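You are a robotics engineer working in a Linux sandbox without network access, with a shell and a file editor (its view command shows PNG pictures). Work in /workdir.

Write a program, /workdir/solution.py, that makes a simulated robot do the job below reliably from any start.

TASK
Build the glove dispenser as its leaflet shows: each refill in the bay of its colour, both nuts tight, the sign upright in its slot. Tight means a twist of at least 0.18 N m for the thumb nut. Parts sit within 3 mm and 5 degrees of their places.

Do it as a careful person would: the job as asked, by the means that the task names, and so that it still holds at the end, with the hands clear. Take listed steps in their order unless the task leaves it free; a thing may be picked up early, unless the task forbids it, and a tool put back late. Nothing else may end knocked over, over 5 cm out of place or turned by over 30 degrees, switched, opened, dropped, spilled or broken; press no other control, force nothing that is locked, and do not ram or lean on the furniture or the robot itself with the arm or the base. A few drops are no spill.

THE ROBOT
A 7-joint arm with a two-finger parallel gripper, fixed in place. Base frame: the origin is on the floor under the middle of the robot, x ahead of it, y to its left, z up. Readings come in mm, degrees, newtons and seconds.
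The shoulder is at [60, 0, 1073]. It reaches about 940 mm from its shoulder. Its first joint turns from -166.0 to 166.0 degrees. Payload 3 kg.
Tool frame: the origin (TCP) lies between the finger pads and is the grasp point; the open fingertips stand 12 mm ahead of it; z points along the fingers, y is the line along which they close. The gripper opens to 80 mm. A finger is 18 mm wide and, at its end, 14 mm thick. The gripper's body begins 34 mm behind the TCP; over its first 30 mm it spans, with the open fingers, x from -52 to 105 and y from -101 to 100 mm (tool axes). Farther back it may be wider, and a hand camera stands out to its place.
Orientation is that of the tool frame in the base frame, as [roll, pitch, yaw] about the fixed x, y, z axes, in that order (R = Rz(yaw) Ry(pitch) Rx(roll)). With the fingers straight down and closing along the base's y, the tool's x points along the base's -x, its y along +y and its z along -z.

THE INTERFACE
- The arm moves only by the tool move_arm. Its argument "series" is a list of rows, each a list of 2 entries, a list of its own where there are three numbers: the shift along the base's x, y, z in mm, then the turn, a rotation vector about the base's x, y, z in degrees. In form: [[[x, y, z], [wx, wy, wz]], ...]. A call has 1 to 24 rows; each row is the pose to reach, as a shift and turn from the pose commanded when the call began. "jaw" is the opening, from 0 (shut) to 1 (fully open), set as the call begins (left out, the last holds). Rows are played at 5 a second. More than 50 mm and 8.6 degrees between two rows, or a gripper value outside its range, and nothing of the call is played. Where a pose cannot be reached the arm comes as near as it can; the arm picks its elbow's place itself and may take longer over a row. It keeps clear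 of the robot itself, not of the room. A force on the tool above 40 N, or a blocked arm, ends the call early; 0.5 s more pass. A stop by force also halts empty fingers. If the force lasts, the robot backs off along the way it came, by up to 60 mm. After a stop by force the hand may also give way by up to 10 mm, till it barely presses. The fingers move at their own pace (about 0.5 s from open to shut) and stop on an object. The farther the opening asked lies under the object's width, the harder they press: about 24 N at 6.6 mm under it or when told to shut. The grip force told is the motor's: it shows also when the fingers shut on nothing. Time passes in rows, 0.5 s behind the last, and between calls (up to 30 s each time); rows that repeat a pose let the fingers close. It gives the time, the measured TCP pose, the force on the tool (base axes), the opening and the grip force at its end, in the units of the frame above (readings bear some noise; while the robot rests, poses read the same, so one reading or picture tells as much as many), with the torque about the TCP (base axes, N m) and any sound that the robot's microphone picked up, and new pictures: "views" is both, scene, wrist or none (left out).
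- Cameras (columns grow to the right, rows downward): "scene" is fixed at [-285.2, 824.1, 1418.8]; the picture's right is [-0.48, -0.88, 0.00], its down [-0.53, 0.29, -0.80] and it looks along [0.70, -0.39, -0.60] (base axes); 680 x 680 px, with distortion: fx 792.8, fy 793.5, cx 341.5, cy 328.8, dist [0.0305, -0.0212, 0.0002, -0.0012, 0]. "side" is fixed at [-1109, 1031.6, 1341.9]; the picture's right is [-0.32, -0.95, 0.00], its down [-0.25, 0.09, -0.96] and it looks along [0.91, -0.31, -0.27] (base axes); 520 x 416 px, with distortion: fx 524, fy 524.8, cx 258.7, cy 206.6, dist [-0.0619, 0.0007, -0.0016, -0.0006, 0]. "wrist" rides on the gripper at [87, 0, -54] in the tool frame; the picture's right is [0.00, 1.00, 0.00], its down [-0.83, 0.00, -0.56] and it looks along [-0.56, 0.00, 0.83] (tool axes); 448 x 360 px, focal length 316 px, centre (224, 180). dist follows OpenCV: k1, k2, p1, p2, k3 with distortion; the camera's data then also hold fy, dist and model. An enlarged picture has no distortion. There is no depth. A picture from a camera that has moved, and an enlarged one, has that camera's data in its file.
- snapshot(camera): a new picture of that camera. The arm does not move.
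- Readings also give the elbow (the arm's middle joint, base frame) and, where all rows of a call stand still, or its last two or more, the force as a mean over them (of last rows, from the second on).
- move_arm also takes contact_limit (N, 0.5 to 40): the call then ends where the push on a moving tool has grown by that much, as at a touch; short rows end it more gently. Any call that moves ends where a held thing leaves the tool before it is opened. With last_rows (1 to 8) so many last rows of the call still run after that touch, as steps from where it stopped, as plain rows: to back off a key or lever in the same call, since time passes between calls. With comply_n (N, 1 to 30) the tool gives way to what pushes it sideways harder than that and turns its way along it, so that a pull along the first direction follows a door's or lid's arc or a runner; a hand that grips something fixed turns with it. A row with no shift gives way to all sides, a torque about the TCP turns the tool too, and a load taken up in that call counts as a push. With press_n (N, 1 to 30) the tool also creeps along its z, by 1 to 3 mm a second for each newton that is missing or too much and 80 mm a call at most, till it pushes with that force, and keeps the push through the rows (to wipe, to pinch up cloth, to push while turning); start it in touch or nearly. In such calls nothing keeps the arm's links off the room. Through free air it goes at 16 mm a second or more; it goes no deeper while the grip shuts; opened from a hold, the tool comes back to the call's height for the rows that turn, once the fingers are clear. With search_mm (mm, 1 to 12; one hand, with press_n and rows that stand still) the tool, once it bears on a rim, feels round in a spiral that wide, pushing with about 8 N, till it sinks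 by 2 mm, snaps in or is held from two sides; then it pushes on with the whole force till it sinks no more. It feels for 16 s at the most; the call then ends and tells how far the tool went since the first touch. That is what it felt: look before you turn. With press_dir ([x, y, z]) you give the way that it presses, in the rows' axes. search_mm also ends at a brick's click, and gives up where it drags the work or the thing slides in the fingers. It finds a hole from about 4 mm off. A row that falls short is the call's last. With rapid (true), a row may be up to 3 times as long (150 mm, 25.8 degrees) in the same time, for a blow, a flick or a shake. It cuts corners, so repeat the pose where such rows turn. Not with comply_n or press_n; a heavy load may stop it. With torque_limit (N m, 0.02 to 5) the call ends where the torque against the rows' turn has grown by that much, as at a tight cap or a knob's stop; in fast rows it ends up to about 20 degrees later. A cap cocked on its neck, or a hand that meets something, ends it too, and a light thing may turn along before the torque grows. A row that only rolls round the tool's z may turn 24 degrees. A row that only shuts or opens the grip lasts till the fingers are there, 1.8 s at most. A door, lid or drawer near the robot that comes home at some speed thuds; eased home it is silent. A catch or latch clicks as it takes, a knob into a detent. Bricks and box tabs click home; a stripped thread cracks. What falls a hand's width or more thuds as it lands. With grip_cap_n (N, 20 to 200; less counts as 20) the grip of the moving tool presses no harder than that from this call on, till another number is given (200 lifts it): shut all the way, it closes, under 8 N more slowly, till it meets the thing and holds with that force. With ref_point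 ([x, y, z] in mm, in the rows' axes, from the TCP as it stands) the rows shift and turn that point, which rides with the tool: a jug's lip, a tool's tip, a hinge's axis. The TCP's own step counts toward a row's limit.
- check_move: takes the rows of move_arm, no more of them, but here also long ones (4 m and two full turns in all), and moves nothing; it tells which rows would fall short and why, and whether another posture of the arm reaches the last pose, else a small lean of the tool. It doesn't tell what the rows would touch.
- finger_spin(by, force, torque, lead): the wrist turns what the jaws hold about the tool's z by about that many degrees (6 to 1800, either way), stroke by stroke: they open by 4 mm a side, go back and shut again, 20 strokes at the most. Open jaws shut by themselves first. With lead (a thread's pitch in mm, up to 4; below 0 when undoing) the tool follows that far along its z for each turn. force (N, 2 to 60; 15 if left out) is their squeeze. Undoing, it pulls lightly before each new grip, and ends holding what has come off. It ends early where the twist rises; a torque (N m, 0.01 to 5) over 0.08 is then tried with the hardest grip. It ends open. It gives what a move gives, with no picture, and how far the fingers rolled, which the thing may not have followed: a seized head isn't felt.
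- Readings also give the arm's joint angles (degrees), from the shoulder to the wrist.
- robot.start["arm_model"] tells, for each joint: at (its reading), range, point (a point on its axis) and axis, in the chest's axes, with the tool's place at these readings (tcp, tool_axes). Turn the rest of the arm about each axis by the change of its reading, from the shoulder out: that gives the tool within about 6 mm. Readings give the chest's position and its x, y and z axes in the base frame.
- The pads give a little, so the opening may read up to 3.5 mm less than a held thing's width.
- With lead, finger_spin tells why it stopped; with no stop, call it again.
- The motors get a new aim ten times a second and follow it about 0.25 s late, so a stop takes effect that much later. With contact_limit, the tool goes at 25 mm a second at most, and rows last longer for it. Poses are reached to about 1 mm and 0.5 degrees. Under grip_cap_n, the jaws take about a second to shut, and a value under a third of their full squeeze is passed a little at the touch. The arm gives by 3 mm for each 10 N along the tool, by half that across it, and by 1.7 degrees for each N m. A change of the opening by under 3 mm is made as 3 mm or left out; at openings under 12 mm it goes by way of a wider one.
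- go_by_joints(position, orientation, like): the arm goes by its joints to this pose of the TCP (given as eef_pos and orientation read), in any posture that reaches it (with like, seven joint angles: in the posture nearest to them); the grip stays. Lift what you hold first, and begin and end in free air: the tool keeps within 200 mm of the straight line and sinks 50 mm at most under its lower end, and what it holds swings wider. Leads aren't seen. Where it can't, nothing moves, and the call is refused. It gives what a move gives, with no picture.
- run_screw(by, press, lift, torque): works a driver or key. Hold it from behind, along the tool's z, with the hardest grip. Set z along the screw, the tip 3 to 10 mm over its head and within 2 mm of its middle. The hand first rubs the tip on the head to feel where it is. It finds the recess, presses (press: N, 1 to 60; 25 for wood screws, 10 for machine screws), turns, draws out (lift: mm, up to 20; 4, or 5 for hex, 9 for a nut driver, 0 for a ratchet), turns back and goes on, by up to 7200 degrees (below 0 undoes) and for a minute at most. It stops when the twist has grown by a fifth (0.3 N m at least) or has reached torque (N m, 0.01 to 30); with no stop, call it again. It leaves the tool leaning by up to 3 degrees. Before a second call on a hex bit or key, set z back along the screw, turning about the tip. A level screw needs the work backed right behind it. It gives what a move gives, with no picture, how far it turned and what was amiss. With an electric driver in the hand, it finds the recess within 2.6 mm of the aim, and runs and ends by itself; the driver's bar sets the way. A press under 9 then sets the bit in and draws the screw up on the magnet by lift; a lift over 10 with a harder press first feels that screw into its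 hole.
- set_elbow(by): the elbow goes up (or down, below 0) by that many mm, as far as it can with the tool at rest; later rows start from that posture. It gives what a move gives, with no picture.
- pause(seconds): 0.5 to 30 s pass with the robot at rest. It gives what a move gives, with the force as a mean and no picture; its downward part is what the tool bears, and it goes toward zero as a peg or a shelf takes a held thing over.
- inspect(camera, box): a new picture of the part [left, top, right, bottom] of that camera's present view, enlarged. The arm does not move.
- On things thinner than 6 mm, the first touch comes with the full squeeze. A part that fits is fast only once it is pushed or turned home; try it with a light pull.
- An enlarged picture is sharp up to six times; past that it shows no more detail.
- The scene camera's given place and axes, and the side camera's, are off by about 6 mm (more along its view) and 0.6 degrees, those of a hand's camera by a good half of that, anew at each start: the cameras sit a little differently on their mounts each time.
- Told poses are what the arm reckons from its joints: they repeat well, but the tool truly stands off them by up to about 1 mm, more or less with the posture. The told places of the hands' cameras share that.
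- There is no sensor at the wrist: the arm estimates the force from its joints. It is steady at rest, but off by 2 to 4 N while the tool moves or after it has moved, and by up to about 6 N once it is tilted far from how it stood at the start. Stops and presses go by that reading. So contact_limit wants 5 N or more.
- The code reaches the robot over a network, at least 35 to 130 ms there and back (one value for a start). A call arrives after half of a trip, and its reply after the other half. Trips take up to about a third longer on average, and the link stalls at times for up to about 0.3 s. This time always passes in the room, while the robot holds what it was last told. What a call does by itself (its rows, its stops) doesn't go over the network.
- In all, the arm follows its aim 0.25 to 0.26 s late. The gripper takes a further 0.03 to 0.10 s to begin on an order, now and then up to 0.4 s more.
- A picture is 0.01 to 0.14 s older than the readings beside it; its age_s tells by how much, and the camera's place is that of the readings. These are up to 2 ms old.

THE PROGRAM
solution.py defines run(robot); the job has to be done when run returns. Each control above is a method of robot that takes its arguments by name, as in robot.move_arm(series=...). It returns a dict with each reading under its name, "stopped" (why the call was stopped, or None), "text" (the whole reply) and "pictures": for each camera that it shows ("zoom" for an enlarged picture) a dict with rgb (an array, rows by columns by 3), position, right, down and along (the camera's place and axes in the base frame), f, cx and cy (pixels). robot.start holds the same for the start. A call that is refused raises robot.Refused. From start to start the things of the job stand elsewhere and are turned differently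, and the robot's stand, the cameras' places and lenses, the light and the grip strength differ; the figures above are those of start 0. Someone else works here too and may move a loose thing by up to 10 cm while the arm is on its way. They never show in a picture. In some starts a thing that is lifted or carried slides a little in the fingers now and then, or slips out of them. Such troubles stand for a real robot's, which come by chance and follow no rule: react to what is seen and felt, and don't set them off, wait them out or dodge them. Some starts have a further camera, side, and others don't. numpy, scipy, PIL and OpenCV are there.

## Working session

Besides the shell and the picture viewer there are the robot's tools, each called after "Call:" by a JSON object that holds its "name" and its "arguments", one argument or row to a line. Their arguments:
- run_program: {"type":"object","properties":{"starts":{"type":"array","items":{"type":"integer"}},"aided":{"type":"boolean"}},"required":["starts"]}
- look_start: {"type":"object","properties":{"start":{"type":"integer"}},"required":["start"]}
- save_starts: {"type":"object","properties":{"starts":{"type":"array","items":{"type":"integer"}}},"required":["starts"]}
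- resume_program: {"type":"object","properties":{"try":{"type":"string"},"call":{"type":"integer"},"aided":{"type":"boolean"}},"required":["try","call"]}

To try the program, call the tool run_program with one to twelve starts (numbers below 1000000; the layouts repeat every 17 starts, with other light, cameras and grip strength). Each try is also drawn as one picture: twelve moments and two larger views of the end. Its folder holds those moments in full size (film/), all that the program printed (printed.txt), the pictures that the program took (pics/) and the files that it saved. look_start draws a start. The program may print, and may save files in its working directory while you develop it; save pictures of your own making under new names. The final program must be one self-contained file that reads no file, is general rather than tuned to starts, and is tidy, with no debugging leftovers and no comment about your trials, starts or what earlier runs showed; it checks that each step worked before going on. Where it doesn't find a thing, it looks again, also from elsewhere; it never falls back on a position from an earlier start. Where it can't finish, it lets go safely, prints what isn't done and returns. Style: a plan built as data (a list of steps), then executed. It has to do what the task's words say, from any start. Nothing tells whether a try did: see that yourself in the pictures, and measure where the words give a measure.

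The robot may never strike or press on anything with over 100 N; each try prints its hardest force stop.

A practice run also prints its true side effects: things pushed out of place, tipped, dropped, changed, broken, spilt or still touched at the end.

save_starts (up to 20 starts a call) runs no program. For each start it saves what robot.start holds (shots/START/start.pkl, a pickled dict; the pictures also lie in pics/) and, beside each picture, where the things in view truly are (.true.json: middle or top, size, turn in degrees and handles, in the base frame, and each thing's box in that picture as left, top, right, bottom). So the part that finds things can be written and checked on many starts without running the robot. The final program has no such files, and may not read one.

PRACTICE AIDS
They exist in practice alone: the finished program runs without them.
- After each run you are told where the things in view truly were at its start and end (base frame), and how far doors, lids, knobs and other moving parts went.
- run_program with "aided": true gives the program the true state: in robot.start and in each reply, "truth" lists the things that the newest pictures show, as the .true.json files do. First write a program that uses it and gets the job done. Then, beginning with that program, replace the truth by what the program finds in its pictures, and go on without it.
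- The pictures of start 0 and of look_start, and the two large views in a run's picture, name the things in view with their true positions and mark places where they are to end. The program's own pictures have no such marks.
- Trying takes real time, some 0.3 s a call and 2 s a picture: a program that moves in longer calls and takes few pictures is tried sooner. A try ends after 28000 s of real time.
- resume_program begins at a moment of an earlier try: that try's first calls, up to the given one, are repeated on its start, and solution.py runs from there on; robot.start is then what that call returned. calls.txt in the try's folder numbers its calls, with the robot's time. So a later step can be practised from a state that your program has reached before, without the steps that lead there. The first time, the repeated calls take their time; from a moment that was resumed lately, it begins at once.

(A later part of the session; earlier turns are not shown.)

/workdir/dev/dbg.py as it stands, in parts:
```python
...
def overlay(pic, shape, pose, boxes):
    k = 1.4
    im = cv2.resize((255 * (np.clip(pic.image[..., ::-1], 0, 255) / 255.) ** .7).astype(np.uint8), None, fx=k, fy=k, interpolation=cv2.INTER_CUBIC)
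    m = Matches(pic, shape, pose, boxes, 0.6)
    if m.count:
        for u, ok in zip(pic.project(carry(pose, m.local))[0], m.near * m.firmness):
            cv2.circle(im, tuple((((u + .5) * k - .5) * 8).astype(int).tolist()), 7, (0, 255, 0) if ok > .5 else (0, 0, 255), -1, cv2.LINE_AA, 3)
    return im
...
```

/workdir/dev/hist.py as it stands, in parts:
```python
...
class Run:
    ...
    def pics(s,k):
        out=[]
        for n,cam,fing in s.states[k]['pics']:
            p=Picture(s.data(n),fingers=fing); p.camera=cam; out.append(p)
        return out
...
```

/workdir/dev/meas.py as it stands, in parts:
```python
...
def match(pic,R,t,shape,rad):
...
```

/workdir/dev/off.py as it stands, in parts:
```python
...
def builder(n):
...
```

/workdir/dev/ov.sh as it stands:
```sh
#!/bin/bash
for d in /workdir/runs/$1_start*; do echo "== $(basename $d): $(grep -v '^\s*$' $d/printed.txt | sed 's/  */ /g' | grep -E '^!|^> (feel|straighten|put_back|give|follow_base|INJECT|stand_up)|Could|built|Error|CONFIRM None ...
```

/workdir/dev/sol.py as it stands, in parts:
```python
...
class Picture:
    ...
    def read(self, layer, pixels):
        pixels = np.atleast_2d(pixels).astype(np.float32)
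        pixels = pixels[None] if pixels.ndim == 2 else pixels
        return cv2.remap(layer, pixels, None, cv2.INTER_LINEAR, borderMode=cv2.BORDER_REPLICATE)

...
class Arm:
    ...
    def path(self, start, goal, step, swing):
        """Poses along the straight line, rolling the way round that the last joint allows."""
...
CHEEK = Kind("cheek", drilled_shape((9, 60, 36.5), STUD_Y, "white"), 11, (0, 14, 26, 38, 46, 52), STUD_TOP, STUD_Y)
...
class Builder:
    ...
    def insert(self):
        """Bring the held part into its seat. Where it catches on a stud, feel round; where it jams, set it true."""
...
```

```bash
cd /workdir && cat > dev/lg2.sh <<'E'
#!/bin/bash
# lg2.sh run pattern before after [occurrence]
grep -v '^\s*$' /workdir/runs/$1/printed.txt | grep -v ' pause ' | grep -v "TEXT wrist_torque: [^|]*$" | sed 's/  */ /g; s/; the commanded.*//' > /tmp/lg2.txt
n=$(grep -n -E "$2" /tmp/lg2.txt | sed -n "${5:-1}p" | cut -d: -f1)
sed -n "$((n-$3>0?n-$3:1)),$((n+$4))p" /tmp/lg2.txt | cut -c1-${W:-200}
E
chmod +x dev/lg2.sh; for s in 10 11 8 5 7 9 1; do echo "=== $s"; dev/lg2.sh 027_start$s "^> stand_up" 3 8 | grep -v PARTS; grep -c CHECK runs/027_start$s/printed.txt; done
```

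```text
=== 10
 FIT18 spot_fallen x5 sup 0.41 col 1.00 seen 0.91 moved [ 0.25 -0.36 -0.84 -0.65 -1.1 0.27] at [327.92 473.69 749.3 ] yaw -157.91 pics [152, 156, 159]
 FALLEN (array([135. , 580.96, 733.01]), array([1. , 0. , 0.01]))
> stand_up cheek
> plan_turn cheek
 #160 CHECK 10 would fall short: row 3, 4, 5, 6, 7, 8 (row 3: the arm would meet the robot's body; short by 10.0 mm and 96.0 degrees; another pos
 #161 CHECK 10 would fall short: row 3, 4, 5, 6, 7, 8 (row 3: the arm would meet the robot's body; short by 10.0 mm and 96.0 degrees; another pos
 #162 CHECK 10 would fall short: row 3, 4, 5, 6, 7, 8 (row 3: joint 1, 7 at its end (1 is at the shoulder); short by 12.0 mm and 118.0 degrees; a
 #163 CHECK 10 would fall short: row 3, 4, 5, 6, 7, 8 (row 3: joint 1, 7 at its end (1 is at the shoulder); short by 12.0 mm and 118.0 degrees; a
! plan_turn: Trouble no way to stand the cheek up
> recover
 #165 t242 move_a 1 [[0.0, 0.0, 5.0], [0.0, 0.0, 0.0]] -> [221.4, 475.0, 976.9] F[0.1, -1.2, -0.2] g80.0/0.1 q7 74.3 ez 1389 
28
=== 11
 FIT18 spot_fallen x5 sup 0.47 col 0.78 seen 0.99 moved [-0.94 -0.44 0.02 0.04 -1.34 -0.75] at [220.8 596.01 815.11] yaw -62.03 pics [147, 150, 153]
 FALLEN (array([ 38.61, 632.02, 732.57]), array([-1. , 0. , 0.01]))
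> stand_up cheek
> plan_turn cheek
 #154 CHECK 10 would fall short: row 3, 4, 5, 6, 7, 8 (row 3: the arm would meet the robot's body; short by 6.0 mm and 99.0 degrees; another post
 #155 CHECK 10 would fall short: row 3, 4, 5, 6, 7, 8 (row 3: the arm would meet the robot's body; short by 6.0 mm and 99.0 degrees; another post
 #156 CHECK 10 would fall short: row 3, 4, 5, 6, 7, 8 (row 3: the arm would meet the robot's body; short by 7.0 mm and 107.0 degrees; another pos
 #157 CHECK 10 would fall short: row 3, 4, 5, 6, 7, 8 (row 3: the arm would meet the robot's body; short by 7.0 mm and 107.0 degrees; another pos
! plan_turn: Trouble no way to stand the cheek up
> recover
 #159 t241 move_a 1 [[0.0, 0.0, 5.0], [0.0, 0.0, 0.0]] -> [-36.4, 601.5, 966.4] F[1.2, -0.6, -1.7] g79.9/0.0 q7 75.0 ez 1350 
28
=== 8
 FIT19 spot_fallen x5 sup 0.77 col 1.00 seen 1.00 moved [ 7.29 -4.31 -1.8 0.2 10.72 -4.23] at [338.47 608.45 732.85] yaw 160.60 pics [150, 153, 156]
 FALLEN (array([338.43, 608.47, 732.83]), array([1., 0., 0.]))
> stand_up cheek
> plan_turn cheek
 #157 CHECK 10 would fall short: row 3, 4, 5, 6, 7, 8 (row 3: the arm would meet the robot's body; short by 6.0 mm and 80.0 degrees; another post
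 #158 CHECK 10 would fall short: row 3, 4, 6, 7, 8 (row 3: the arm would meet the robot's body; short by 6.0 mm and 83.0 degrees; another posture
! plan_turn: Trouble no way to stand the cheek up
> recover
 #160 t234 move_a 1 [[0.0, 0.0, 5.0], [0.0, 0.0, 0.0]] -> [255.6, 612.7, 967.9] F[-2.7, -0.6, -0.4] g79.8/0.1 q7 77.9 ez 1331 
 #161 t235 set_el {'by': 200} -> [255.6, 612.6, 967.8] F[-2.8, -0.6, -0.4] g79.8/0.2 q7 77.9 ez 1331 
 TEXT wrist_torque: [0.05, -0.14, -0.14] | out of reach, approached as far as the arm can: row 1
14
=== 5
 FIT18 spot_fallen x5 sup 0.29 col 0.88 seen 0.99 moved [ 0.76 -0.07 -0.21 -0.26 1. -0.03] at [426.86 447.09 810.71] yaw 72.26 pics [128, 132, 135]
 FALLEN (array([393.45, 344.71, 729.56]), array([-1. , -0. , 0.01]))
> stand_up cheek
> plan_turn cheek
 #136 CHECK 8 would fall short: row 3, 4, 5, 6 (row 3: the arm would meet the robot's body; short by 5.0 mm and 68.0 degrees; another posture of
 #137 CHECK 8 would fall short: row 3, 4, 5, 6 (row 3: the arm would meet the robot's body; short by 5.0 mm and 68.0 degrees; another posture of
 #138 CHECK 8 would fall short: row 3, 4, 5, 6 (row 3: the arm would meet the robot's body; short by 6.0 mm and 86.0 degrees; another posture of
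 #139 CHECK 8 would fall short: row 3, 4, 5, 6 (row 3: the arm would meet the robot's body; short by 6.0 mm and 86.0 degrees; another posture of
! plan_turn: Trouble no way to stand the cheek up
> recover
 #141 t220 move_a 1 [[0.0, 0.0, 5.0], [0.0, 0.0, 0.0]] -> [316.6, 378.4, 963.7] F[-0.5, -0.3, -2.5] g79.9/0.1 q7 67.6 ez 1394 
8
=== 7
 FIT18 spot_fallen x5 sup 0.20 col 1.00 seen 0.97 moved [-0.53 -0.15 0.63 -0.62 -0.66 -0.51] at [473.66 458.13 819.54] yaw 39.27 pics [125, 128, 131]
 FALLEN (array([481.53, 591.02, 749.6 ]), array([-0.95, -0.2 , 0.24]))
> stand_up cheek
> plan_turn cheek
! plan_turn: Trouble no way to stand the cheek up
> recover
 #133 t207 move_a 1 [[0.0, 0.0, 5.0], [0.0, 0.0, 0.0]] -> [506.2, 571.0, 966.9] F[-0.8, -1.4, -0.6] g80.0/0.0 q7 71.4 ez 1271 
 #134 t208 set_el {'by': 200} -> [506.2, 571.0, 966.8] F[-0.8, -1.3, -0.5] g80.0/0.0 q7 71.4 ez 1271 
 TEXT wrist_torque: [0.34, 0.0, 0.02] | out of reach, approached as far as the arm can: row 1
> fit right cheek
> check_seat cheek
0
=== 9
 #148 t222 move_a 10 [[-268.0, 220.4, 0.2], [-0.0, 0.2, 37.3]] {'jaw': 1.0} -> [58.4, 574.6, 1059.4] F[0.0, -0.7, 1.2] g79.6/0.1 q7 -10.8 ez 1351 
 #152 t229 move_a 19 [[553.3, -419.0, 0.2], [-0.1, -0.3, -74.7]] {'jaw': 1.0} -> [612.7, 155.4, 1059.1] F[-0.2, -0.5, 0.5] g79.6/0.0 q7 16.1 ez 1337 
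> stand_up cheek
> plan_turn cheek
 #155 CHECK 8 would fall short: row 4, 5, 6, 7, 8 (row 4: joint 1 at its end (1 is at the shoulder); short by 91.0 mm and 233.0 degrees; another
 #156 CHECK 10 would fall short: row 4, 5, 6, 7, 8, 9, 10 (row 4: joint 1 at its end (1 is at the shoulder); short by 91.0 mm and 233.0 degrees; 
 #157 CHECK 8 would fall short: row 4, 5, 6, 7, 8 (row 4: joint 1 at its end (1 is at the shoulder); short by 91.0 mm and 233.0 degrees; another
 #158 CHECK 10 would fall short: row 4, 5, 6, 7 (row 4: joint 1 at its end (1 is at the shoulder); short by 91.0 mm and 233.0 degrees; another po
 #159 CHECK 8 would fall short: row 2, 3, 4, 5, 6, 7, 8 (row 2: joint 1 at its end (1 is at the shoulder); short by 61.0 mm and 7.0 degrees; ano
 #160 CHECK 8 would fall short: row 2, 3, 4, 5, 6, 7, 8 (row 2: joint 1 at its end (1 is at the shoulder); short by 61.0 mm and 7.0 degrees; ano
 #161 CHECK 6 would fall short: row 2, 3, 4, 5, 6 (row 2: joint 1 at its end (1 is at the shoulder); short by 61.0 mm and 7.0 degrees; another p
28
=== 1
 FIT40 spot_fallen x5 sup 0.45 col 0.69 seen 0.99 moved [-0.34 -0.09 -0.28 -0.51 0.48 0.51] at [250.11 721.36 748.49] yaw 64.21 pics [285, 288, 291]
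 FALLEN (array([246.44, 710.22, 767.2 ]), array([-1., -0., 0.]))
> stand_up green refill
> plan_turn green refill
! plan_turn: Trouble no way to stand the green refill up
> recover
 #293 t430 move_a 1 [[0.0, 0.0, 5.0], [0.0, 0.0, 0.0]] -> [176.4, 700.7, 983.5] F[-1.0, -2.6, 0.6] g79.6/0.0 q7 70.7 ez 1289 
 #294 t430 set_el {'by': 200} -> [176.4, 700.8, 983.5] F[-0.9, -2.5, 0.6] g79.6/0.1 q7 70.7 ez 1289 
 TEXT wrist_torque: [0.14, -0.25, -0.06] | out of reach, approached as far as the arm can: row 1
> fit green refill
> check_seat green refill
0
```

```bash
cd /workdir && echo == 0; dev/lg2.sh 027_start0 "missed the keeper" 16 1; grep "TRUE keeper\|TRUE gloves\|TRUE dispenser fit" runs/027_start0/printed.txt | head -20; echo == 4; dev/lg2.sh 027_start4 "no room to take" 6 0; echo == 2; dev/ov.sh 027 60 | grep start2: | cut -c 250-; echo == 6;  dev/ov.sh 027 60 | grep start6:; echo == 3; dev/ov.sh 027 60 | grep start3: | cut -c 250-
```

```text
== 0
 TRUE glue stick [1041.0, 373.0, 768.0] -25.0 0
 #444 t607 move_a 23 [[50.6, 79.6, 0.5], [-8.0, -3.8, 158.3]] {'jaw': 1.0} -> [637.1, 383.4, 891.4] F[0.0, -2.2, 0.2] g79.9/0.1 q7 -149.0 ez 1264 
 #445 t608 move_a 4 [[6.9, 10.9, 0.1], [0.4, -0.8, 21.6]] {'jaw': 1.0} -> [644.3, 395.1, 891.4] F[0.6, -0.5, 0.4] g79.9/0.1 q7 -168.5 ez 1252 
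 #446 t609 move_a 4 [[-0.6, -0.5, -94.9], [0.0, 0.1, -0.2]] {'jaw': 1.0} -> [643.6, 394.3, 797.0] F[1.7, -1.1, 0.5] g79.9/0.1 q7 -166.1 ez 1206 
 FIT70 see_loose x9 sup 0.81 col 1.00 seen 0.82 moved [-0.6 0.05 0.63 -0.04 0.06 0.01] at [621.2 354.45 728.15] yaw 126.92 pics [448]
 GRASP keeper bar cost 4.02 gap 78.0 grip [ 0. 42. 9.] pitch 0 posture [ 89.5 -182.91] [158.5 -84.81]
 #449 t613 move_a 4 [[0.4, -0.1, -44.0], [0.1, 0.1, 0.4]] {'jaw': 0.97} -> [643.9, 394.3, 752.6] F[2.3, 0.1, -0.1] g79.9/0.0 q7 -166.7 ez 1180 
 FIT71 see_loose x1 sup 0.93 col 1.00 seen 0.60 moved [ 0.52 0.26 -0.82 -0.04 -0.02 -0.16] at [620.69 354.71 727.33] yaw 126.76 pics [451]
 #452 t615 move_a 4 [[-0.0, -0.0, -16.5], [0.0, 0.0, 0.0]] {'contact_limit': 7} -> [644.2, 394.1, 736.4] F[2.1, -0.2, 0.3] g79.9/0.0 q7 -166.5 ez 1170 
> take keeper bar
 TRUE keeper bar [610.0, 367.0, 729.0] 36.0 0
 TRUE gloves sign [739.0, 299.0, 791.0] 36.0 0
 TRUE thumb nut [635.0, 230.0, 731.0] -54.0 0
 TRUE thumb nut [586.0, 195.0, 731.0] -55.0 0
 TRUE dispenser fittings tray [660.0, 298.0, 729.0] -54.0 0
 #453 t621 move_a 2 [[0.0, 0.0, 0.0], [0.0, 0.0, 0.0]] {'jaw': 0.0} -> [643.3, 395.2, 736.4] F[0.6, 2.2, 1.6] g27.0/24.6 q7 -166.1 ez 1170 
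! take: Trouble the fingers missed the keeper bar
> recover
   TRUE keeper bar [622.0, 351.0, 729.0] 37.0 0
   TRUE gloves sign [730.0, 315.0, 791.0] 37.0 0
   TRUE dispenser fittings tray [651.0, 313.0, 729.0] -53.0 0
   TRUE keeper bar [610.0, 367.0, 729.0] 36.0 0
   TRUE gloves sign [739.0, 299.0, 791.0] 36.0 0
   TRUE dispenser fittings tray [660.0, 298.0, 729.0] -54.0 0
   TRUE keeper bar [611.0, 365.0, 729.0] 35.0 0
   TRUE gloves sign [740.0, 296.0, 791.0] 35.0 0
   TRUE dispenser fittings tray [661.0, 296.0, 729.0] -55.0 0
   TRUE keeper bar [614.0, 360.0, 729.0] 35.0 0
   TRUE gloves sign [739.0, 296.0, 791.0] 35.0 6
   TRUE dispenser fittings tray [664.0, 291.0, 729.0] -55.0 0
   TRUE keeper bar [615.0, 358.0, 729.0] 34.0 0
   TRUE gloves sign [744.0, 288.0, 791.0] 34.0 0
   TRUE dispenser fittings tray [664.0, 289.0, 729.0] -56.0 0
   TRUE keeper bar [619.0, 354.0, 729.0] 34.0 0
   TRUE gloves sign [743.0, 288.0, 791.0] 34.0 6
   TRUE dispenser fittings tray [668.0, 284.0, 729.0] -56.0 0
   TRUE keeper bar [620.0, 352.0, 729.0] 34.0 0
   TRUE gloves sign [748.0, 281.0, 791.0] 34.0 0
== 4
 #446 t611 move_a 3 [[-50.3, -34.0, 0.3], [-0.1, 0.4, -1.3]] {'jaw': 1.0} -> [531.2, 124.6, 1030.5] F[-0.9, 0.2, 0.0] g79.6/0.1 q7 -42.8 ez 1393 
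 CONFIRM [563.75 194.7 732.31]
 PARTS [('keeper bar', [555.5, 407.2, 725.9]), ('thumb nut', [612.8, 229.5, 731.7]), ('thumb nut', [563.7, 194.7, 732.3]), ('sign', [717.6, 297.8, 790.8])]
 GRASP keeper bar cost 10.00 
> surround keeper bar
 GRASP keeper bar cost 10.00 
! surround: Trouble no room to take the keeper bar
== 2
mb nut 0.17 3|! fit: injected drop|> feel_round|! insert: the thumb nut does not go into its place|! follow_nut: BaseMoved the thumb nut is not where it was|> follow_base|6 ! tighten: the thumb nut does not come tight|STOP#1960|! tighten: the thumb nut does not come tight|> give_up|Could not tighten the left thumb nut: the thumb nut does not come tight.|
== 6
== 027_start6: > INJECT cheek 0.95 14|! fit: injected drop|3  FALLEN None|! survey: nowhere to be seen: cheek|3  FALLEN None|! survey: nowhere to be seen: cheek|3  FALLEN None|! survey: nowhere to be seen: cheek|FALLEN None|> straighten|> feel_round|> straighten|3 > feel_round|! insert: the cheek does not go into its place|> straighten|5 > feel_round|! insert: the cheek does not go into its place|> straighten|4 > feel_round|! insert: the cheek does not go into its place|! line_up: BaseMoved the base is not where it was|> give_up|> put_back|Could not fit the left cheek: the base is not where it was.|
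== 3
b nut|! surround: BaseMoved the thumb nut is not where it was|> follow_base|! surround: BaseMoved the thumb nut is not where it was|> follow_base|! surround: BaseMoved the thumb nut is not where it was|> follow_base|! surround: BaseMoved the thumb nut is not where it was|> follow_base|! surround: BaseMoved the thumb nut is not where it was|> follow_base|! surround: BaseMoved the thumb nut is not where it was|> follow_base|! surround: BaseMoved the thumb nut is not where it was|> follow_base|! surround: BaseMoved the thumb nut is not where it was|> give_up|Could not tighten the left thumb nut: the thumb nut is not where it was.|
```

```bash
cd /workdir && cat > dev/fm.py <<'E'
import sys,re,cv2,numpy as np
# fm.py run:occurrence ...  -> the best fallen fit's overlay
rows=[]
for a in sys.argv[1:]:
    run,occ=a.split(':'); L=open(f'/workdir/runs/{run}/printed.txt').read().splitlines()
    idx=[i for i,l in enumerate(L) if l.startswith(' FALLEN')][int(occ)]
    fits=[]
    for l in L[idx-1::-1]:
        m=re.match(r' FIT(\d+) spot_fallen x\d+ sup (\S+)',l)
        if m: fits.append((float(m[2]),int(m[1]),l))
        elif l.startswith('> spot_fallen'): break
    s,n,l=max(fits); print(a,l[:190])
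    im=cv2.imread(f'/workdir/runs/{run}/fit{n:03d}.jpg')
    if im is None:
        sys.path.insert(0,'/workdir/dev'); from hist import *
        r=Run(run); b=r.builder(n); st=r.states[n]
        im=np.hstack([overlay(p,CHEEK.shape,st['result'],[]) for p in r.pics(n)])
    rows.append(cv2.resize(im,None,fx=.7,fy=.7,interpolation=cv2.INTER_AREA))
cv2.imwrite('/workdir/v/fm.png',np.vstack(rows))
E
python dev/fm.py 027_start7:0 027_start1:0 027_start6:0 027_start9:0
```

```text
027_start7:0  FIT15 spot_fallen x1 sup 0.86 col 1.00 seen 1.00 moved [ 0.72  0.36  0.01  0.33 -0.02 -0.04] at [481.53 591.02 749.6 ] yaw -49.87 pics [125, 128, 131]
027_start1:0  FIT36 spot_fallen x1 sup 0.90 col 0.78 seen 1.00 moved [-0.09 -0.    0.43 -0.91  0.81 -0.09] at [246.44 710.22 767.2 ] yaw -34.23 pics [285, 288, 291]
027_start6:0  FIT8 spot_fallen x5 sup 0.28 col 0.90 seen 1.00 moved [ 0.23 -0.11  0.21 -0.09 -0.34 -0.07] at [162.56 597.96 856.29] yaw -40.25 pics [86, 89, 92][ WARN:0@0.045] global loadsave.cpp:275 findDecoder imread_('/workdir/runs/027_start6/fit008.jpg'): can't open/read file: check file path/integrity
Traceback (most recent call last):
  File "/workdir/dev/fm.py", line 16, in <module>
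    r=Run(run); b=r.builder(n); st=r.states[n]
  File "/workdir/dev/hist.py", line 7, in __init__
    s.dir=f'/workdir/runs/{name}'; s.states=pickle.load(open(s.dir+'/states.pkl','rb'))
                                                        ~~~~^^^^^^^^^^^^^^^^^^^^^^^^^^
FileNotFoundError: [Errno 2] No such file or directory: '/workdir/runs/<function run at 0x7f12478beac0>/states.pkl'
```

View /workdir/v/fm.png

```text
The path /workdir/v/fm.png does not exist. Please provide a valid path.
```

```bash
cd /workdir && sed -i 's/run,occ=/rn,occ=/; s/{run}/{rn}/g; s/Run(run)/Run(rn)/' dev/fm.py && python dev/fm.py 027_start7:0 027_start1:0 027_start6:0 027_start9:0 027_start4:3 2>&1 | grep -v WARN; grep -c FALLEN runs/027_start4/printed.txt
```

```text
027_start7:0  FIT15 spot_fallen x1 sup 0.86 col 1.00 seen 1.00 moved [ 0.72  0.36  0.01  0.33 -0.02 -0.04] at [481.53 591.02 749.6 ] yaw -49.87 pics [125, 128, 131]
027_start1:0  FIT36 spot_fallen x1 sup 0.90 col 0.78 seen 1.00 moved [-0.09 -0.    0.43 -0.91  0.81 -0.09] at [246.44 710.22 767.2 ] yaw -34.23 pics [285, 288, 291]
027_start6:0  FIT8 spot_fallen x5 sup 0.28 col 0.90 seen 1.00 moved [ 0.23 -0.11  0.21 -0.09 -0.34 -0.07] at [162.56 597.96 856.29] yaw -40.25 pics [86, 89, 92]
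027_start9:0  FIT14 spot_fallen x1 sup 0.95 col 1.00 seen 0.99 moved [-0.04  0.12 -0.06  0.21 -0.34  0.34] at [342.06 545.47 753.28] yaw -49.47 pics [132, 135, 138]
Traceback (most recent call last):
  File "/workdir/dev/fm.py", line 6, in <module>
    idx=[i for i,l in enumerate(L) if l.startswith(' FALLEN')][int(occ)]
        ~~~~~~~~~~~~~~~~~~~~~~~~~~~~~~~~~~~~~~~~~~~~~~~~~~~~~~^^^^^^^^^^
IndexError: list index out of range
1
```

```bash
cd /workdir && python dev/fm.py 027_start7:0 027_start1:0 027_start6:0 027_start9:0 2>&1 | grep -v WARN >/dev/null; python - <<'E'
import cv2,glob,numpy as np,re
a=cv2.imread('/workdir/v/fm.png')
def last(run,k): 
    f=sorted(glob.glob(f'/workdir/runs/{run}/pics/*wrist.png'),key=lambda f:int(f.split('/')[-1].split('_')[0])); return f
import sys; sys.path.insert(0,'/workdir/dev')
from hist import Run
r=Run('027_start4'); i=[k for k,l in enumerate(r.log) if 'INJECT keeper' in l][0]
n=[int(m[1]) for l in r.log[i:i+40] for m in [re.match(r'\s+#(\d+) ',l)] if m][0]
fs=[r.files[k] for k in sorted(r.files) if k>n][:3]
row=np.hstack([cv2.imread(f) for f in fs]); row=(255*(row/255.)**.7).astype(np.uint8); row=cv2.resize(row,(a.shape[1],a.shape[0]//4))
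cv2.imwrite('/workdir/v/fm.png',np.vstack([a,row]))
E
```

```text
(no output)
```

View /workdir/v/fm.png

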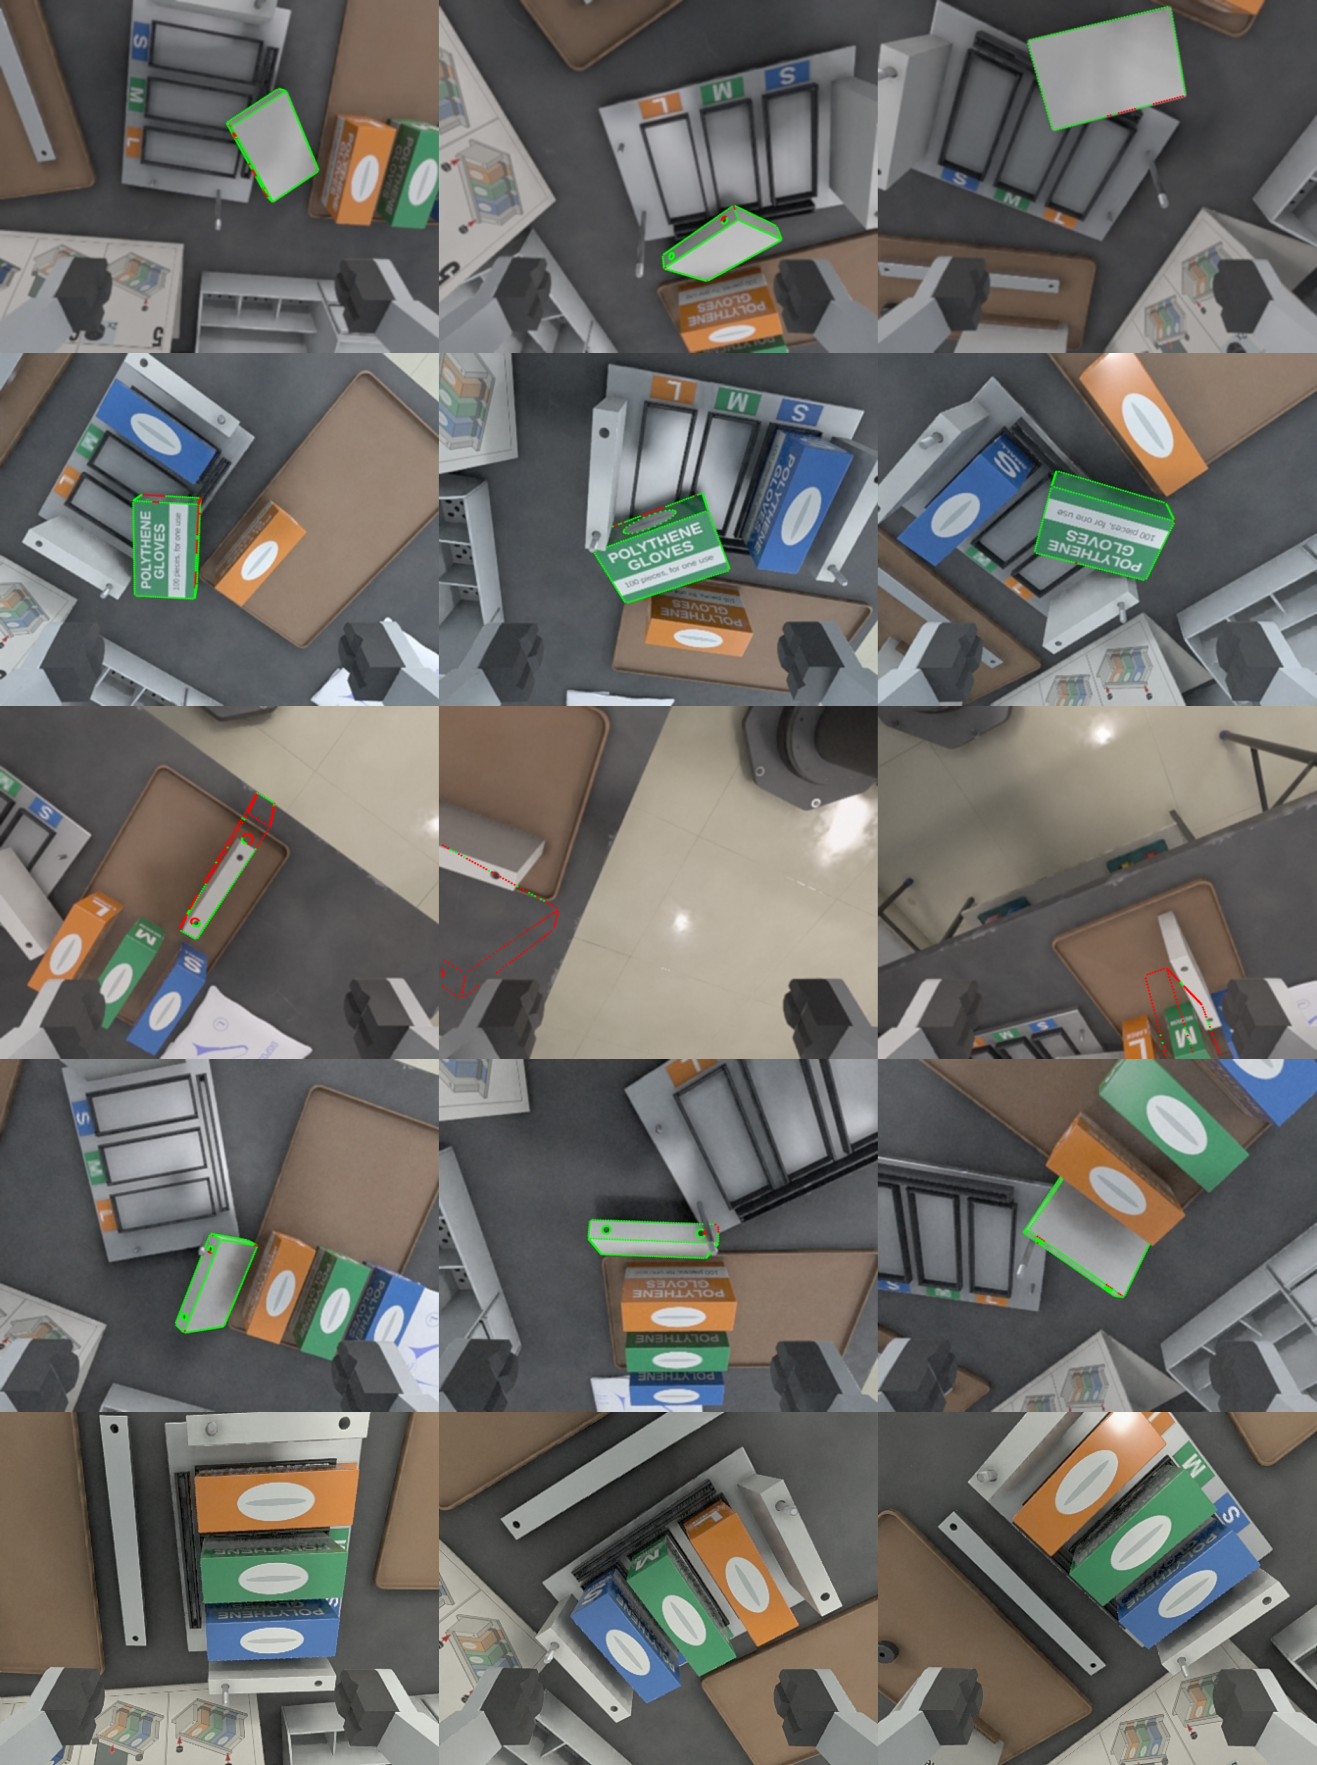

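```bash
cd /workdir; ls; ls dev dev/src; wc -l dev/src/*; cat dev/src/a_geometry.py
```

```text
dev
pics
runs
shots
solution.py
start0
v
dev:
build.py
cal009.pkl
dbg.py
draw.py
e1.py
e_step.py
ed.py
ex1.py
ex2.py
ex_lib.py
fm.py
ft1.py
hist.py
inj.py
lay.py
lg.sh
lg2.sh
meas.py
meas2.py
meas3.py
mock1.py
mont.py
names.py
off.py
ov.sh
probe.py
rect.py
sg1.py
sg2.py
slides.py
sol.py
src
src_022
src_024
src_025
src_026
stat.py
t1.py
tq1.py
tq2.py
v1.py
v2.py
v3.py
v4.py
v5.py
v6.py
v7.py
v8.py
v9.py

dev/src:
a_geometry.py
b_shapes.py
c_vision.py
d_arm.py
e_kit.py
f_bench.py
g_build.py
h_plan.py
  128 dev/src/a_geometry.py
  210 dev/src/b_shapes.py
  316 dev/src/c_vision.py
  165 dev/src/d_arm.py
   97 dev/src/e_kit.py
  325 dev/src/f_bench.py
  517 dev/src/g_build.py
   58 dev/src/h_plan.py
 1816 total
"""Build the glove dispenser: cheeks, refills, keeper bar, thumb nuts, sign.

Lengths are in mm and angles in degrees. A pose is a 4 x 4 matrix in the robot's base frame.
Things are found by fitting their edge models to pictures, chiefly those of the hand camera.
"""
import contextlib
import itertools
from dataclasses import dataclass, field

import cv2
import numpy as np
from scipy.optimize import least_squares
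from scipy.spatial.transform import Rotation

X, Y, Z = np.eye(3)


class Trouble(Exception):
    """One attempt at a step has failed; the step may be tried again."""


class BadGrip(Trouble):
    """The part in the fingers has to be put down and taken anew."""


class BaseMoved(Trouble):
    """The base has to be looked for anew."""


# ---------------------------------------------------------------- geometry

def first(entry):
    return entry[0]


def shift(x=0.0, y=0.0, z=0.0):
    pose = np.eye(4)
    pose[:3, 3] = x, y, z
    return pose


def turn(axis, angle):
    pose = np.eye(4)
    pose[:3, :3] = Rotation.from_rotvec(np.asarray(axis, float) * angle, degrees=True).as_matrix()
    return pose


def from_twist(twist):
    """The pose of a shift and a rotation vector, given as six numbers."""
    return shift(*twist[:3]) @ turn(twist[3:], 1.0)


def to_twist(pose):
    return np.r_[pose[:3, 3], Rotation.from_matrix(pose[:3, :3]).as_rotvec(degrees=True)]


def inverse(pose):
    result = np.eye(4)
    result[:3, :3] = pose[:3, :3].T
    result[:3, 3] = -pose[:3, :3].T @ pose[:3, 3]
    return result


def carry(pose, points):
    return np.asarray(points, float) @ pose[:3, :3].T + pose[:3, 3]


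def unit(vectors):
    return vectors / (np.linalg.norm(vectors, axis=-1, keepdims=True) + 1e-12)


def wrap(angle):
    return (angle + 180.0) % 360.0 - 180.0


def bearing(vector):
    return float(np.degrees(np.arctan2(vector[1], vector[0])))


def difference(pose, goal):
    """Shift and turn, in base axes, that take a pose to a goal."""
    return np.r_[goal[:3, 3] - pose[:3, 3], to_twist(goal @ inverse(pose))[3:]]


def apart(pose, other):
    """Distance and angle between two poses."""
    step = difference(pose, other)
    return float(np.linalg.norm(step[:3])), float(np.linalg.norm(step[3:]))


def raised(pose, height):
    return shift(z=height) @ pose


def at_height(pose, height):
    return raised(pose, height - pose[2, 3])


def placed(boxes, pose):
    """Boxes, each a pose and half sizes, carried from a thing's own frame to where the thing is."""
    return [(pose @ place, half) for place, half in boxes]


def lowest(boxes):
    return min(pose[2, 3] - abs(pose[2, :3]) @ half for pose, half in boxes)


def level(pose):
    return shift(*pose[:3, 3]) @ turn(Z, bearing(pose[:3, 0]))


DOWN = turn(X, 180)


def hand_pose(position, heading, pitch=0.0):
    """Fingers down, the camera's side towards the heading; a positive pitch lowers the camera."""
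    return shift(*position) @ turn(Z, heading) @ DOWN @ turn(Y, -pitch)


def backed_off(tool, distance):
    """The tool's pose moved as steeply up as it can go without a shift along its fingers' closing line."""
    return shift(*unit(Z - tool[:3, 1] * tool[2, 1]) * distance) @ tool


def heading_of(tool):
    return bearing(np.cross(Z, tool[:3, 1]))
```

```bash
cd /workdir; cat dev/src/d_arm.py dev/src/e_kit.py
```

```text
# ---------------------------------------------------------------- the arm

def rows_of(steps):
    return [[np.round(step[:3], 1).tolist(), np.round(step[3:], 1).tolist()] for step in steps]


class Arm:
    """Absolute moves, on top of the robot's relative rows."""

    def __init__(self, robot):
        self.robot = robot
        self.note(robot.start)
        model = robot.start["arm_model"]
        shoulder, elbow, wrist = (np.array(model["point"][k]) for k in (1, 3, 5))
        lever = np.array(model["tcp"]) - wrist
        self.shoulder = np.array(robot.start["chest position"]) + shoulder
        self.span = np.linalg.norm(elbow - shoulder) + np.linalg.norm(wrist - elbow)
        self.wrist_back = lever @ np.array(model["tool_axes"])[:, 2]
        self.wrist_side = np.sqrt(lever @ lever - self.wrist_back ** 2)
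        self.roll_range = model["range"][6]

    def note(self, reply):
        self.reply = reply
        self.pose = shift(*reply["eef_pos"])
        self.pose[:3, :3] = Rotation.from_euler("xyz", reply["orientation"], degrees=True).as_matrix()
        self.gap = reply["finger_gap"]
        self.force = np.array(reply["contact_force"])
        self.joints = reply["joint angles"]
        return reply["stopped"]

    def ask(self, control, **arguments):
        try:
            return getattr(self.robot, control)(**arguments)
        except self.robot.Refused as refusal:
            raise Trouble(f"the robot refused: {refusal}") from refusal

    def rest(self):
        """Wait until the arm stands still."""
        for _ in range(6):
            before = self.pose
            self.note(self.ask("pause", seconds=0.5))
            distance, angle = apart(before, self.pose)
            if distance < 0.3 and angle < 0.2:
                return

    def azimuth(self, point):
        return bearing(point - self.shoulder)

    def posture(self, tool):
        """Reach to spare and the last joint's angle for a tool pose, with the elbow up."""
        arm = carry(inverse(tool), self.shoulder) + Z * self.wrist_back
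        spare = self.span - np.hypot(np.hypot(arm[0], arm[1]) - self.wrist_side, arm[2])
        middle = np.mean(self.roll_range)
        return spare, wrap(-bearing(arm) - middle) + middle

    def strain(self, tool):
        """Zero for a pose that is easy to reach, above 10 for one that is out of reach."""
        spare, roll = self.posture(tool)
        margin = min(roll - self.roll_range[0], self.roll_range[1] - roll)
        return (max(0, 1 - spare / 35) ** 2 + max(0, 1 - margin / 45) ** 2) * 3 + 10 * (spare < 3 or margin < 8)

    def path(self, start, goal, step, swing):
        """Poses along the straight line, rolling the way round that the last joint allows."""
        about = heading_of(goal) - heading_of(start)
        roll = self.posture(start)[1]
        if start is self.pose:
            roll = self.joints[6] + wrap(roll - self.joints[6])
        wanted = wrap(self.azimuth(goal[:3, 3]) - self.azimuth(start[:3, 3])) - self.posture(goal)[1] + roll
        about = wanted + wrap(about - wanted) if abs(wrap(about)) > 20 else wrap(about)
        rest = difference(start, turn(Z, -about) @ goal)[3:]
        travel = goal[:3, 3] - start[:3, 3]
        count = int(max(1, np.ceil(np.linalg.norm(travel) / step),
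                        np.ceil(np.hypot(about, np.linalg.norm(rest)) / swing)))
        poses = []
        for share in np.arange(1, count + 1) / count:
            pose = turn(Z, about * share) @ turn(rest, share) @ start
            pose[:3, 3] = start[:3, 3] + travel * share
            poses.append(pose)
        return poses

    def reaches(self, goals):
        """Whether the arm could go through these poses, one after the other."""
        poses = [pose for leg in zip([self.pose] + goals, goals) for pose in self.path(*leg, 400, 70)]
        with contextlib.suppress(Trouble):
            reply = self.ask("check_move", series=rows_of(difference(self.pose, pose) for pose in poses))
            return not reply.get("would fall short", "").startswith("row")
        return False

    def play(self, steps, **options):
        """Play rows of shifts and turns. Gives the reason of a stop, or None."""
        return self.note(self.ask("move_arm", series=rows_of(steps), **options))

    def move(self, goal, step=40.0, swing=7.5, **options):
        """Move straight to the goal and make sure of being there."""
        poses, origin = self.path(self.pose, goal, step, swing), self.pose
        for start in range(0, len(poses), 22):
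            stretch = poses[start:start + 22]
            stop = self.play([difference(origin, pose) for pose in stretch + stretch[-1:]], **options)
            origin = stretch[-1]
            distance, angle = apart(self.pose, origin)
            if stop or distance > 8 or angle > 4:
                raise Trouble(stop or "the arm fell short")

    def settle(self, goal, point):
        """Close in on the goal's orientation, then on the place of the given point, as well as the arm resolves them."""
        held = carry(inverse(goal), point)
        self.creep(lambda: np.r_[NONE, difference(self.pose, goal)[3:]], 0.27)
        self.creep(lambda: np.r_[(point - carry(self.pose, held)) * [1, 1, 0], NONE], 0.45)

    def creep(self, error, enough):
        """The arm answers in steps, so ask for a part of the error at a time and keep the best of the answers."""
        asked, answers = np.zeros(6), []
        for _ in range(6):
            answers.append((np.linalg.norm(error()), asked))
            if answers[-1][0] < enough:
                return
            step = error() * (1.0 if answers[-1][0] > 4 * enough else 0.6)
            asked = asked + step
            self.nudge(step)
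        best = min(answers, key=first)
        if best[0] < np.linalg.norm(error()) - 0.2 * enough:
            self.nudge(best[1] - asked)

    def nudge(self, step):
        if stop := self.play([step, step]):
            raise Trouble(stop)

    def slide(self, distance, step, up=Z, **options):
        """Go straight up, or down if the distance is below zero. Gives the reason of a stop, or None."""
        count = int(np.clip(np.ceil(abs(distance) / step), 1, 24))
        return self.play([np.r_[up * distance * (k + 1) / count, NONE] for k in range(count)], **options)

    def unwind(self, back, on):
        """Roll the hand until its last joint has so much room to turn back and on."""
        angle = np.clip(self.joints[6], self.roll_range[0] + back, self.roll_range[1] - on) - self.joints[6]
        if abs(angle) > 3:
            self.move(self.pose @ turn(Z, angle), swing=15)

    def set_jaws(self, gap):
        """A stop by force halts the fingers, so they are then told once more."""
        for _ in range(2):
            if not self.play([np.zeros(6)] * 2, jaw=float(np.clip(gap / OPENING, 0, 1))):
                return


def clearance(boxes, others):
    """The least distance between two sets of boxes, as their widest gap along a face's or two edges' normal."""
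    if not others:
        return 30.0
    (axes, middle, half), (other_axes, other_middle, other_half) = (
        (np.array([pose[:3, :3].T for pose, _ in group]), np.array([pose[:3, 3] for pose, _ in group]),
         np.array([half for _, half in group])) for group in (boxes, others))
    between = other_middle[None] - middle[:, None]
    reach = np.linalg.norm(half, axis=1)[:, None] + np.linalg.norm(other_half, axis=1)[None]
    a, b = np.nonzero(np.linalg.norm(between, axis=2) < reach + 30)
    if not len(a):
        return 30.0
    crossed = np.cross(axes[a][:, :, None], other_axes[b][:, None]).reshape(-1, 9, 3)
    normals = unit(np.concatenate([axes[a], other_axes[b], crossed], axis=1))
    gaps = (abs(normals @ between[a, b][..., None]) - abs(normals @ axes[a].transpose(0, 2, 1)) @ half[a][..., None]
            - abs(normals @ other_axes[b].transpose(0, 2, 1)) @ other_half[b][..., None])[..., 0]
    gaps[np.linalg.norm(normals, axis=2) < 0.9] = -np.inf
    return float(min(30.0, gaps.max(1).min()))


# ---------------------------------------------------------------- the kit

THREAD = 6.2    # how far over its seat a nut meets its thread


@dataclass(eq=False)
class Kind:
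    name: str
    shape: Shape
    depth: float            # how far under its top the TCP takes it
    offsets: tuple          # where along it the TCP may take it, the best place first
    entry: float            # how far over its seat it first meets the base
    mark: float             # how far from its middle it meets a stud, or the end of its bay or slot
    leeway: float = 4       # how much wider than it the fingers open to let it go
    leans: tuple = (0,)     # the angles at which it may stand in its seat
    round: bool = False
    drilled: bool = True    # whether it goes over studs, and not between walls

    @property
    def width(self):
        return 2 * self.shape.half[0]

    @property
    def foot(self):
        return -Z * self.shape.half[2]

    @property
    def flips(self):
        """The turns about its length after which it is as good as before."""
        return [turn(Y, angle) for angle in ((0, 180) if self.drilled and not self.round else (0,))]

    def across(self, grip):
        """Its size between the fingers."""
        return 2 * self.shape.half[np.argmax(abs(grip[1, :3]))]

    def opening(self, grip):
        return min(OPENING, self.across(grip) + 10)

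    def resting(self, pose, height):
        return raised(pose, height - lowest([(pose, self.shape.half)]))

    def attitudes(self):
        """Ways in which it may lie after a fall."""
        if self.round:
            return [np.eye(4)]
        rolls = np.arange(0, 181 / len(self.flips), 22.5)
        return [turn(X, slope) @ turn(Y, roll) for slope in (0, 20, -20, 40, -40) for roll in rolls] + [turn(X, 90)]

    def corner(self, grip):
        """The point of its foot that meets the base on the camera's side."""
        return self.foot + Y * self.mark * np.sign(grip[0, 1])


CHEEK = Kind("cheek", drilled_shape((9, 60, 36.5), STUD_Y, "white"), 11, (0, 14, 26, 38, 46, 52), STUD_TOP, STUD_Y)
REFILLS = {colour: Kind(f"{colour} refill", refill_shape(colour), 4.5, (0, 14, 28, 40, 46, 51), 11, 59,
                        drilled=False) for colour in REFILL_COLOURS}
BAR = Kind("keeper bar", drilled_shape((12, 119, 5), STUD_X, "grey"), -4, (42, 50, 58, 66), STUD_TOP - 73, STUD_X)
NUT = Kind("thumb nut", nut_shape(), -2, (0,), STUD_TOP - 83 - THREAD, 0, leeway=12, round=True)
SIGN = Kind("sign", sign_shape(), 13, (14, 26, 38), SLOT_TOP, 75, leeway=20, leans=(0, 3.3, -3.3), drilled=False)
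KIT = (CHEEK, CHEEK, *REFILLS.values(), BAR, NUT, NUT, SIGN)


def places(colours):
    """The kind of part and its seat for each place on a base whose bays have these colours, from the left."""
    found = {"keeper bar": (BAR, shift(0, STUD_Y, 78) @ turn(Z, 90)),
             "sign": (SIGN, shift(0, SLOT_Y, 67.5) @ turn(Z, 90))}
    for side, x in (("left", -STUD_X), ("right", STUD_X)):
        found[f"{side} cheek"] = CHEEK, shift(x, 0, 36.5)
        found[f"{side} thumb nut"] = NUT, shift(x, STUD_Y, 90.5 + THREAD)
    for x, colour in zip((-BAY_PITCH, 0, BAY_PITCH), colours):
        found[f"{colour} refill"] = REFILLS[colour], shift(x, 0, 36)
    return found


@dataclass(eq=False)
class Part:
    kind: Kind
    pose: np.ndarray = None     # where it is, if that is known
    last: np.ndarray = None     # where it was before it was taken or went missing
    home: np.ndarray = None     # where it was first seen
    grip: np.ndarray = None     # its pose in the tool's frame, while it is held
    seat: np.ndarray = None     # its pose on the base, once it is fitted
    caught: bool = False        # whether it has failed to go in

    @property
    def fallen(self):
        return self.seat is None and self.kind is not SIGN and self.pose[2, 2] < np.cos(np.radians(2.5))

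    def forget(self):
        self.pose, self.last = None, self.last if self.pose is None else self.pose

    def boxes(self):
        if self.kind.round:
            return [(self.pose @ turn(Z, angle), np.array([13, 5.4, 7.5])) for angle in (0, 45, 90, 135)]
        return boxes_of(self.kind.shape, self.pose)
```

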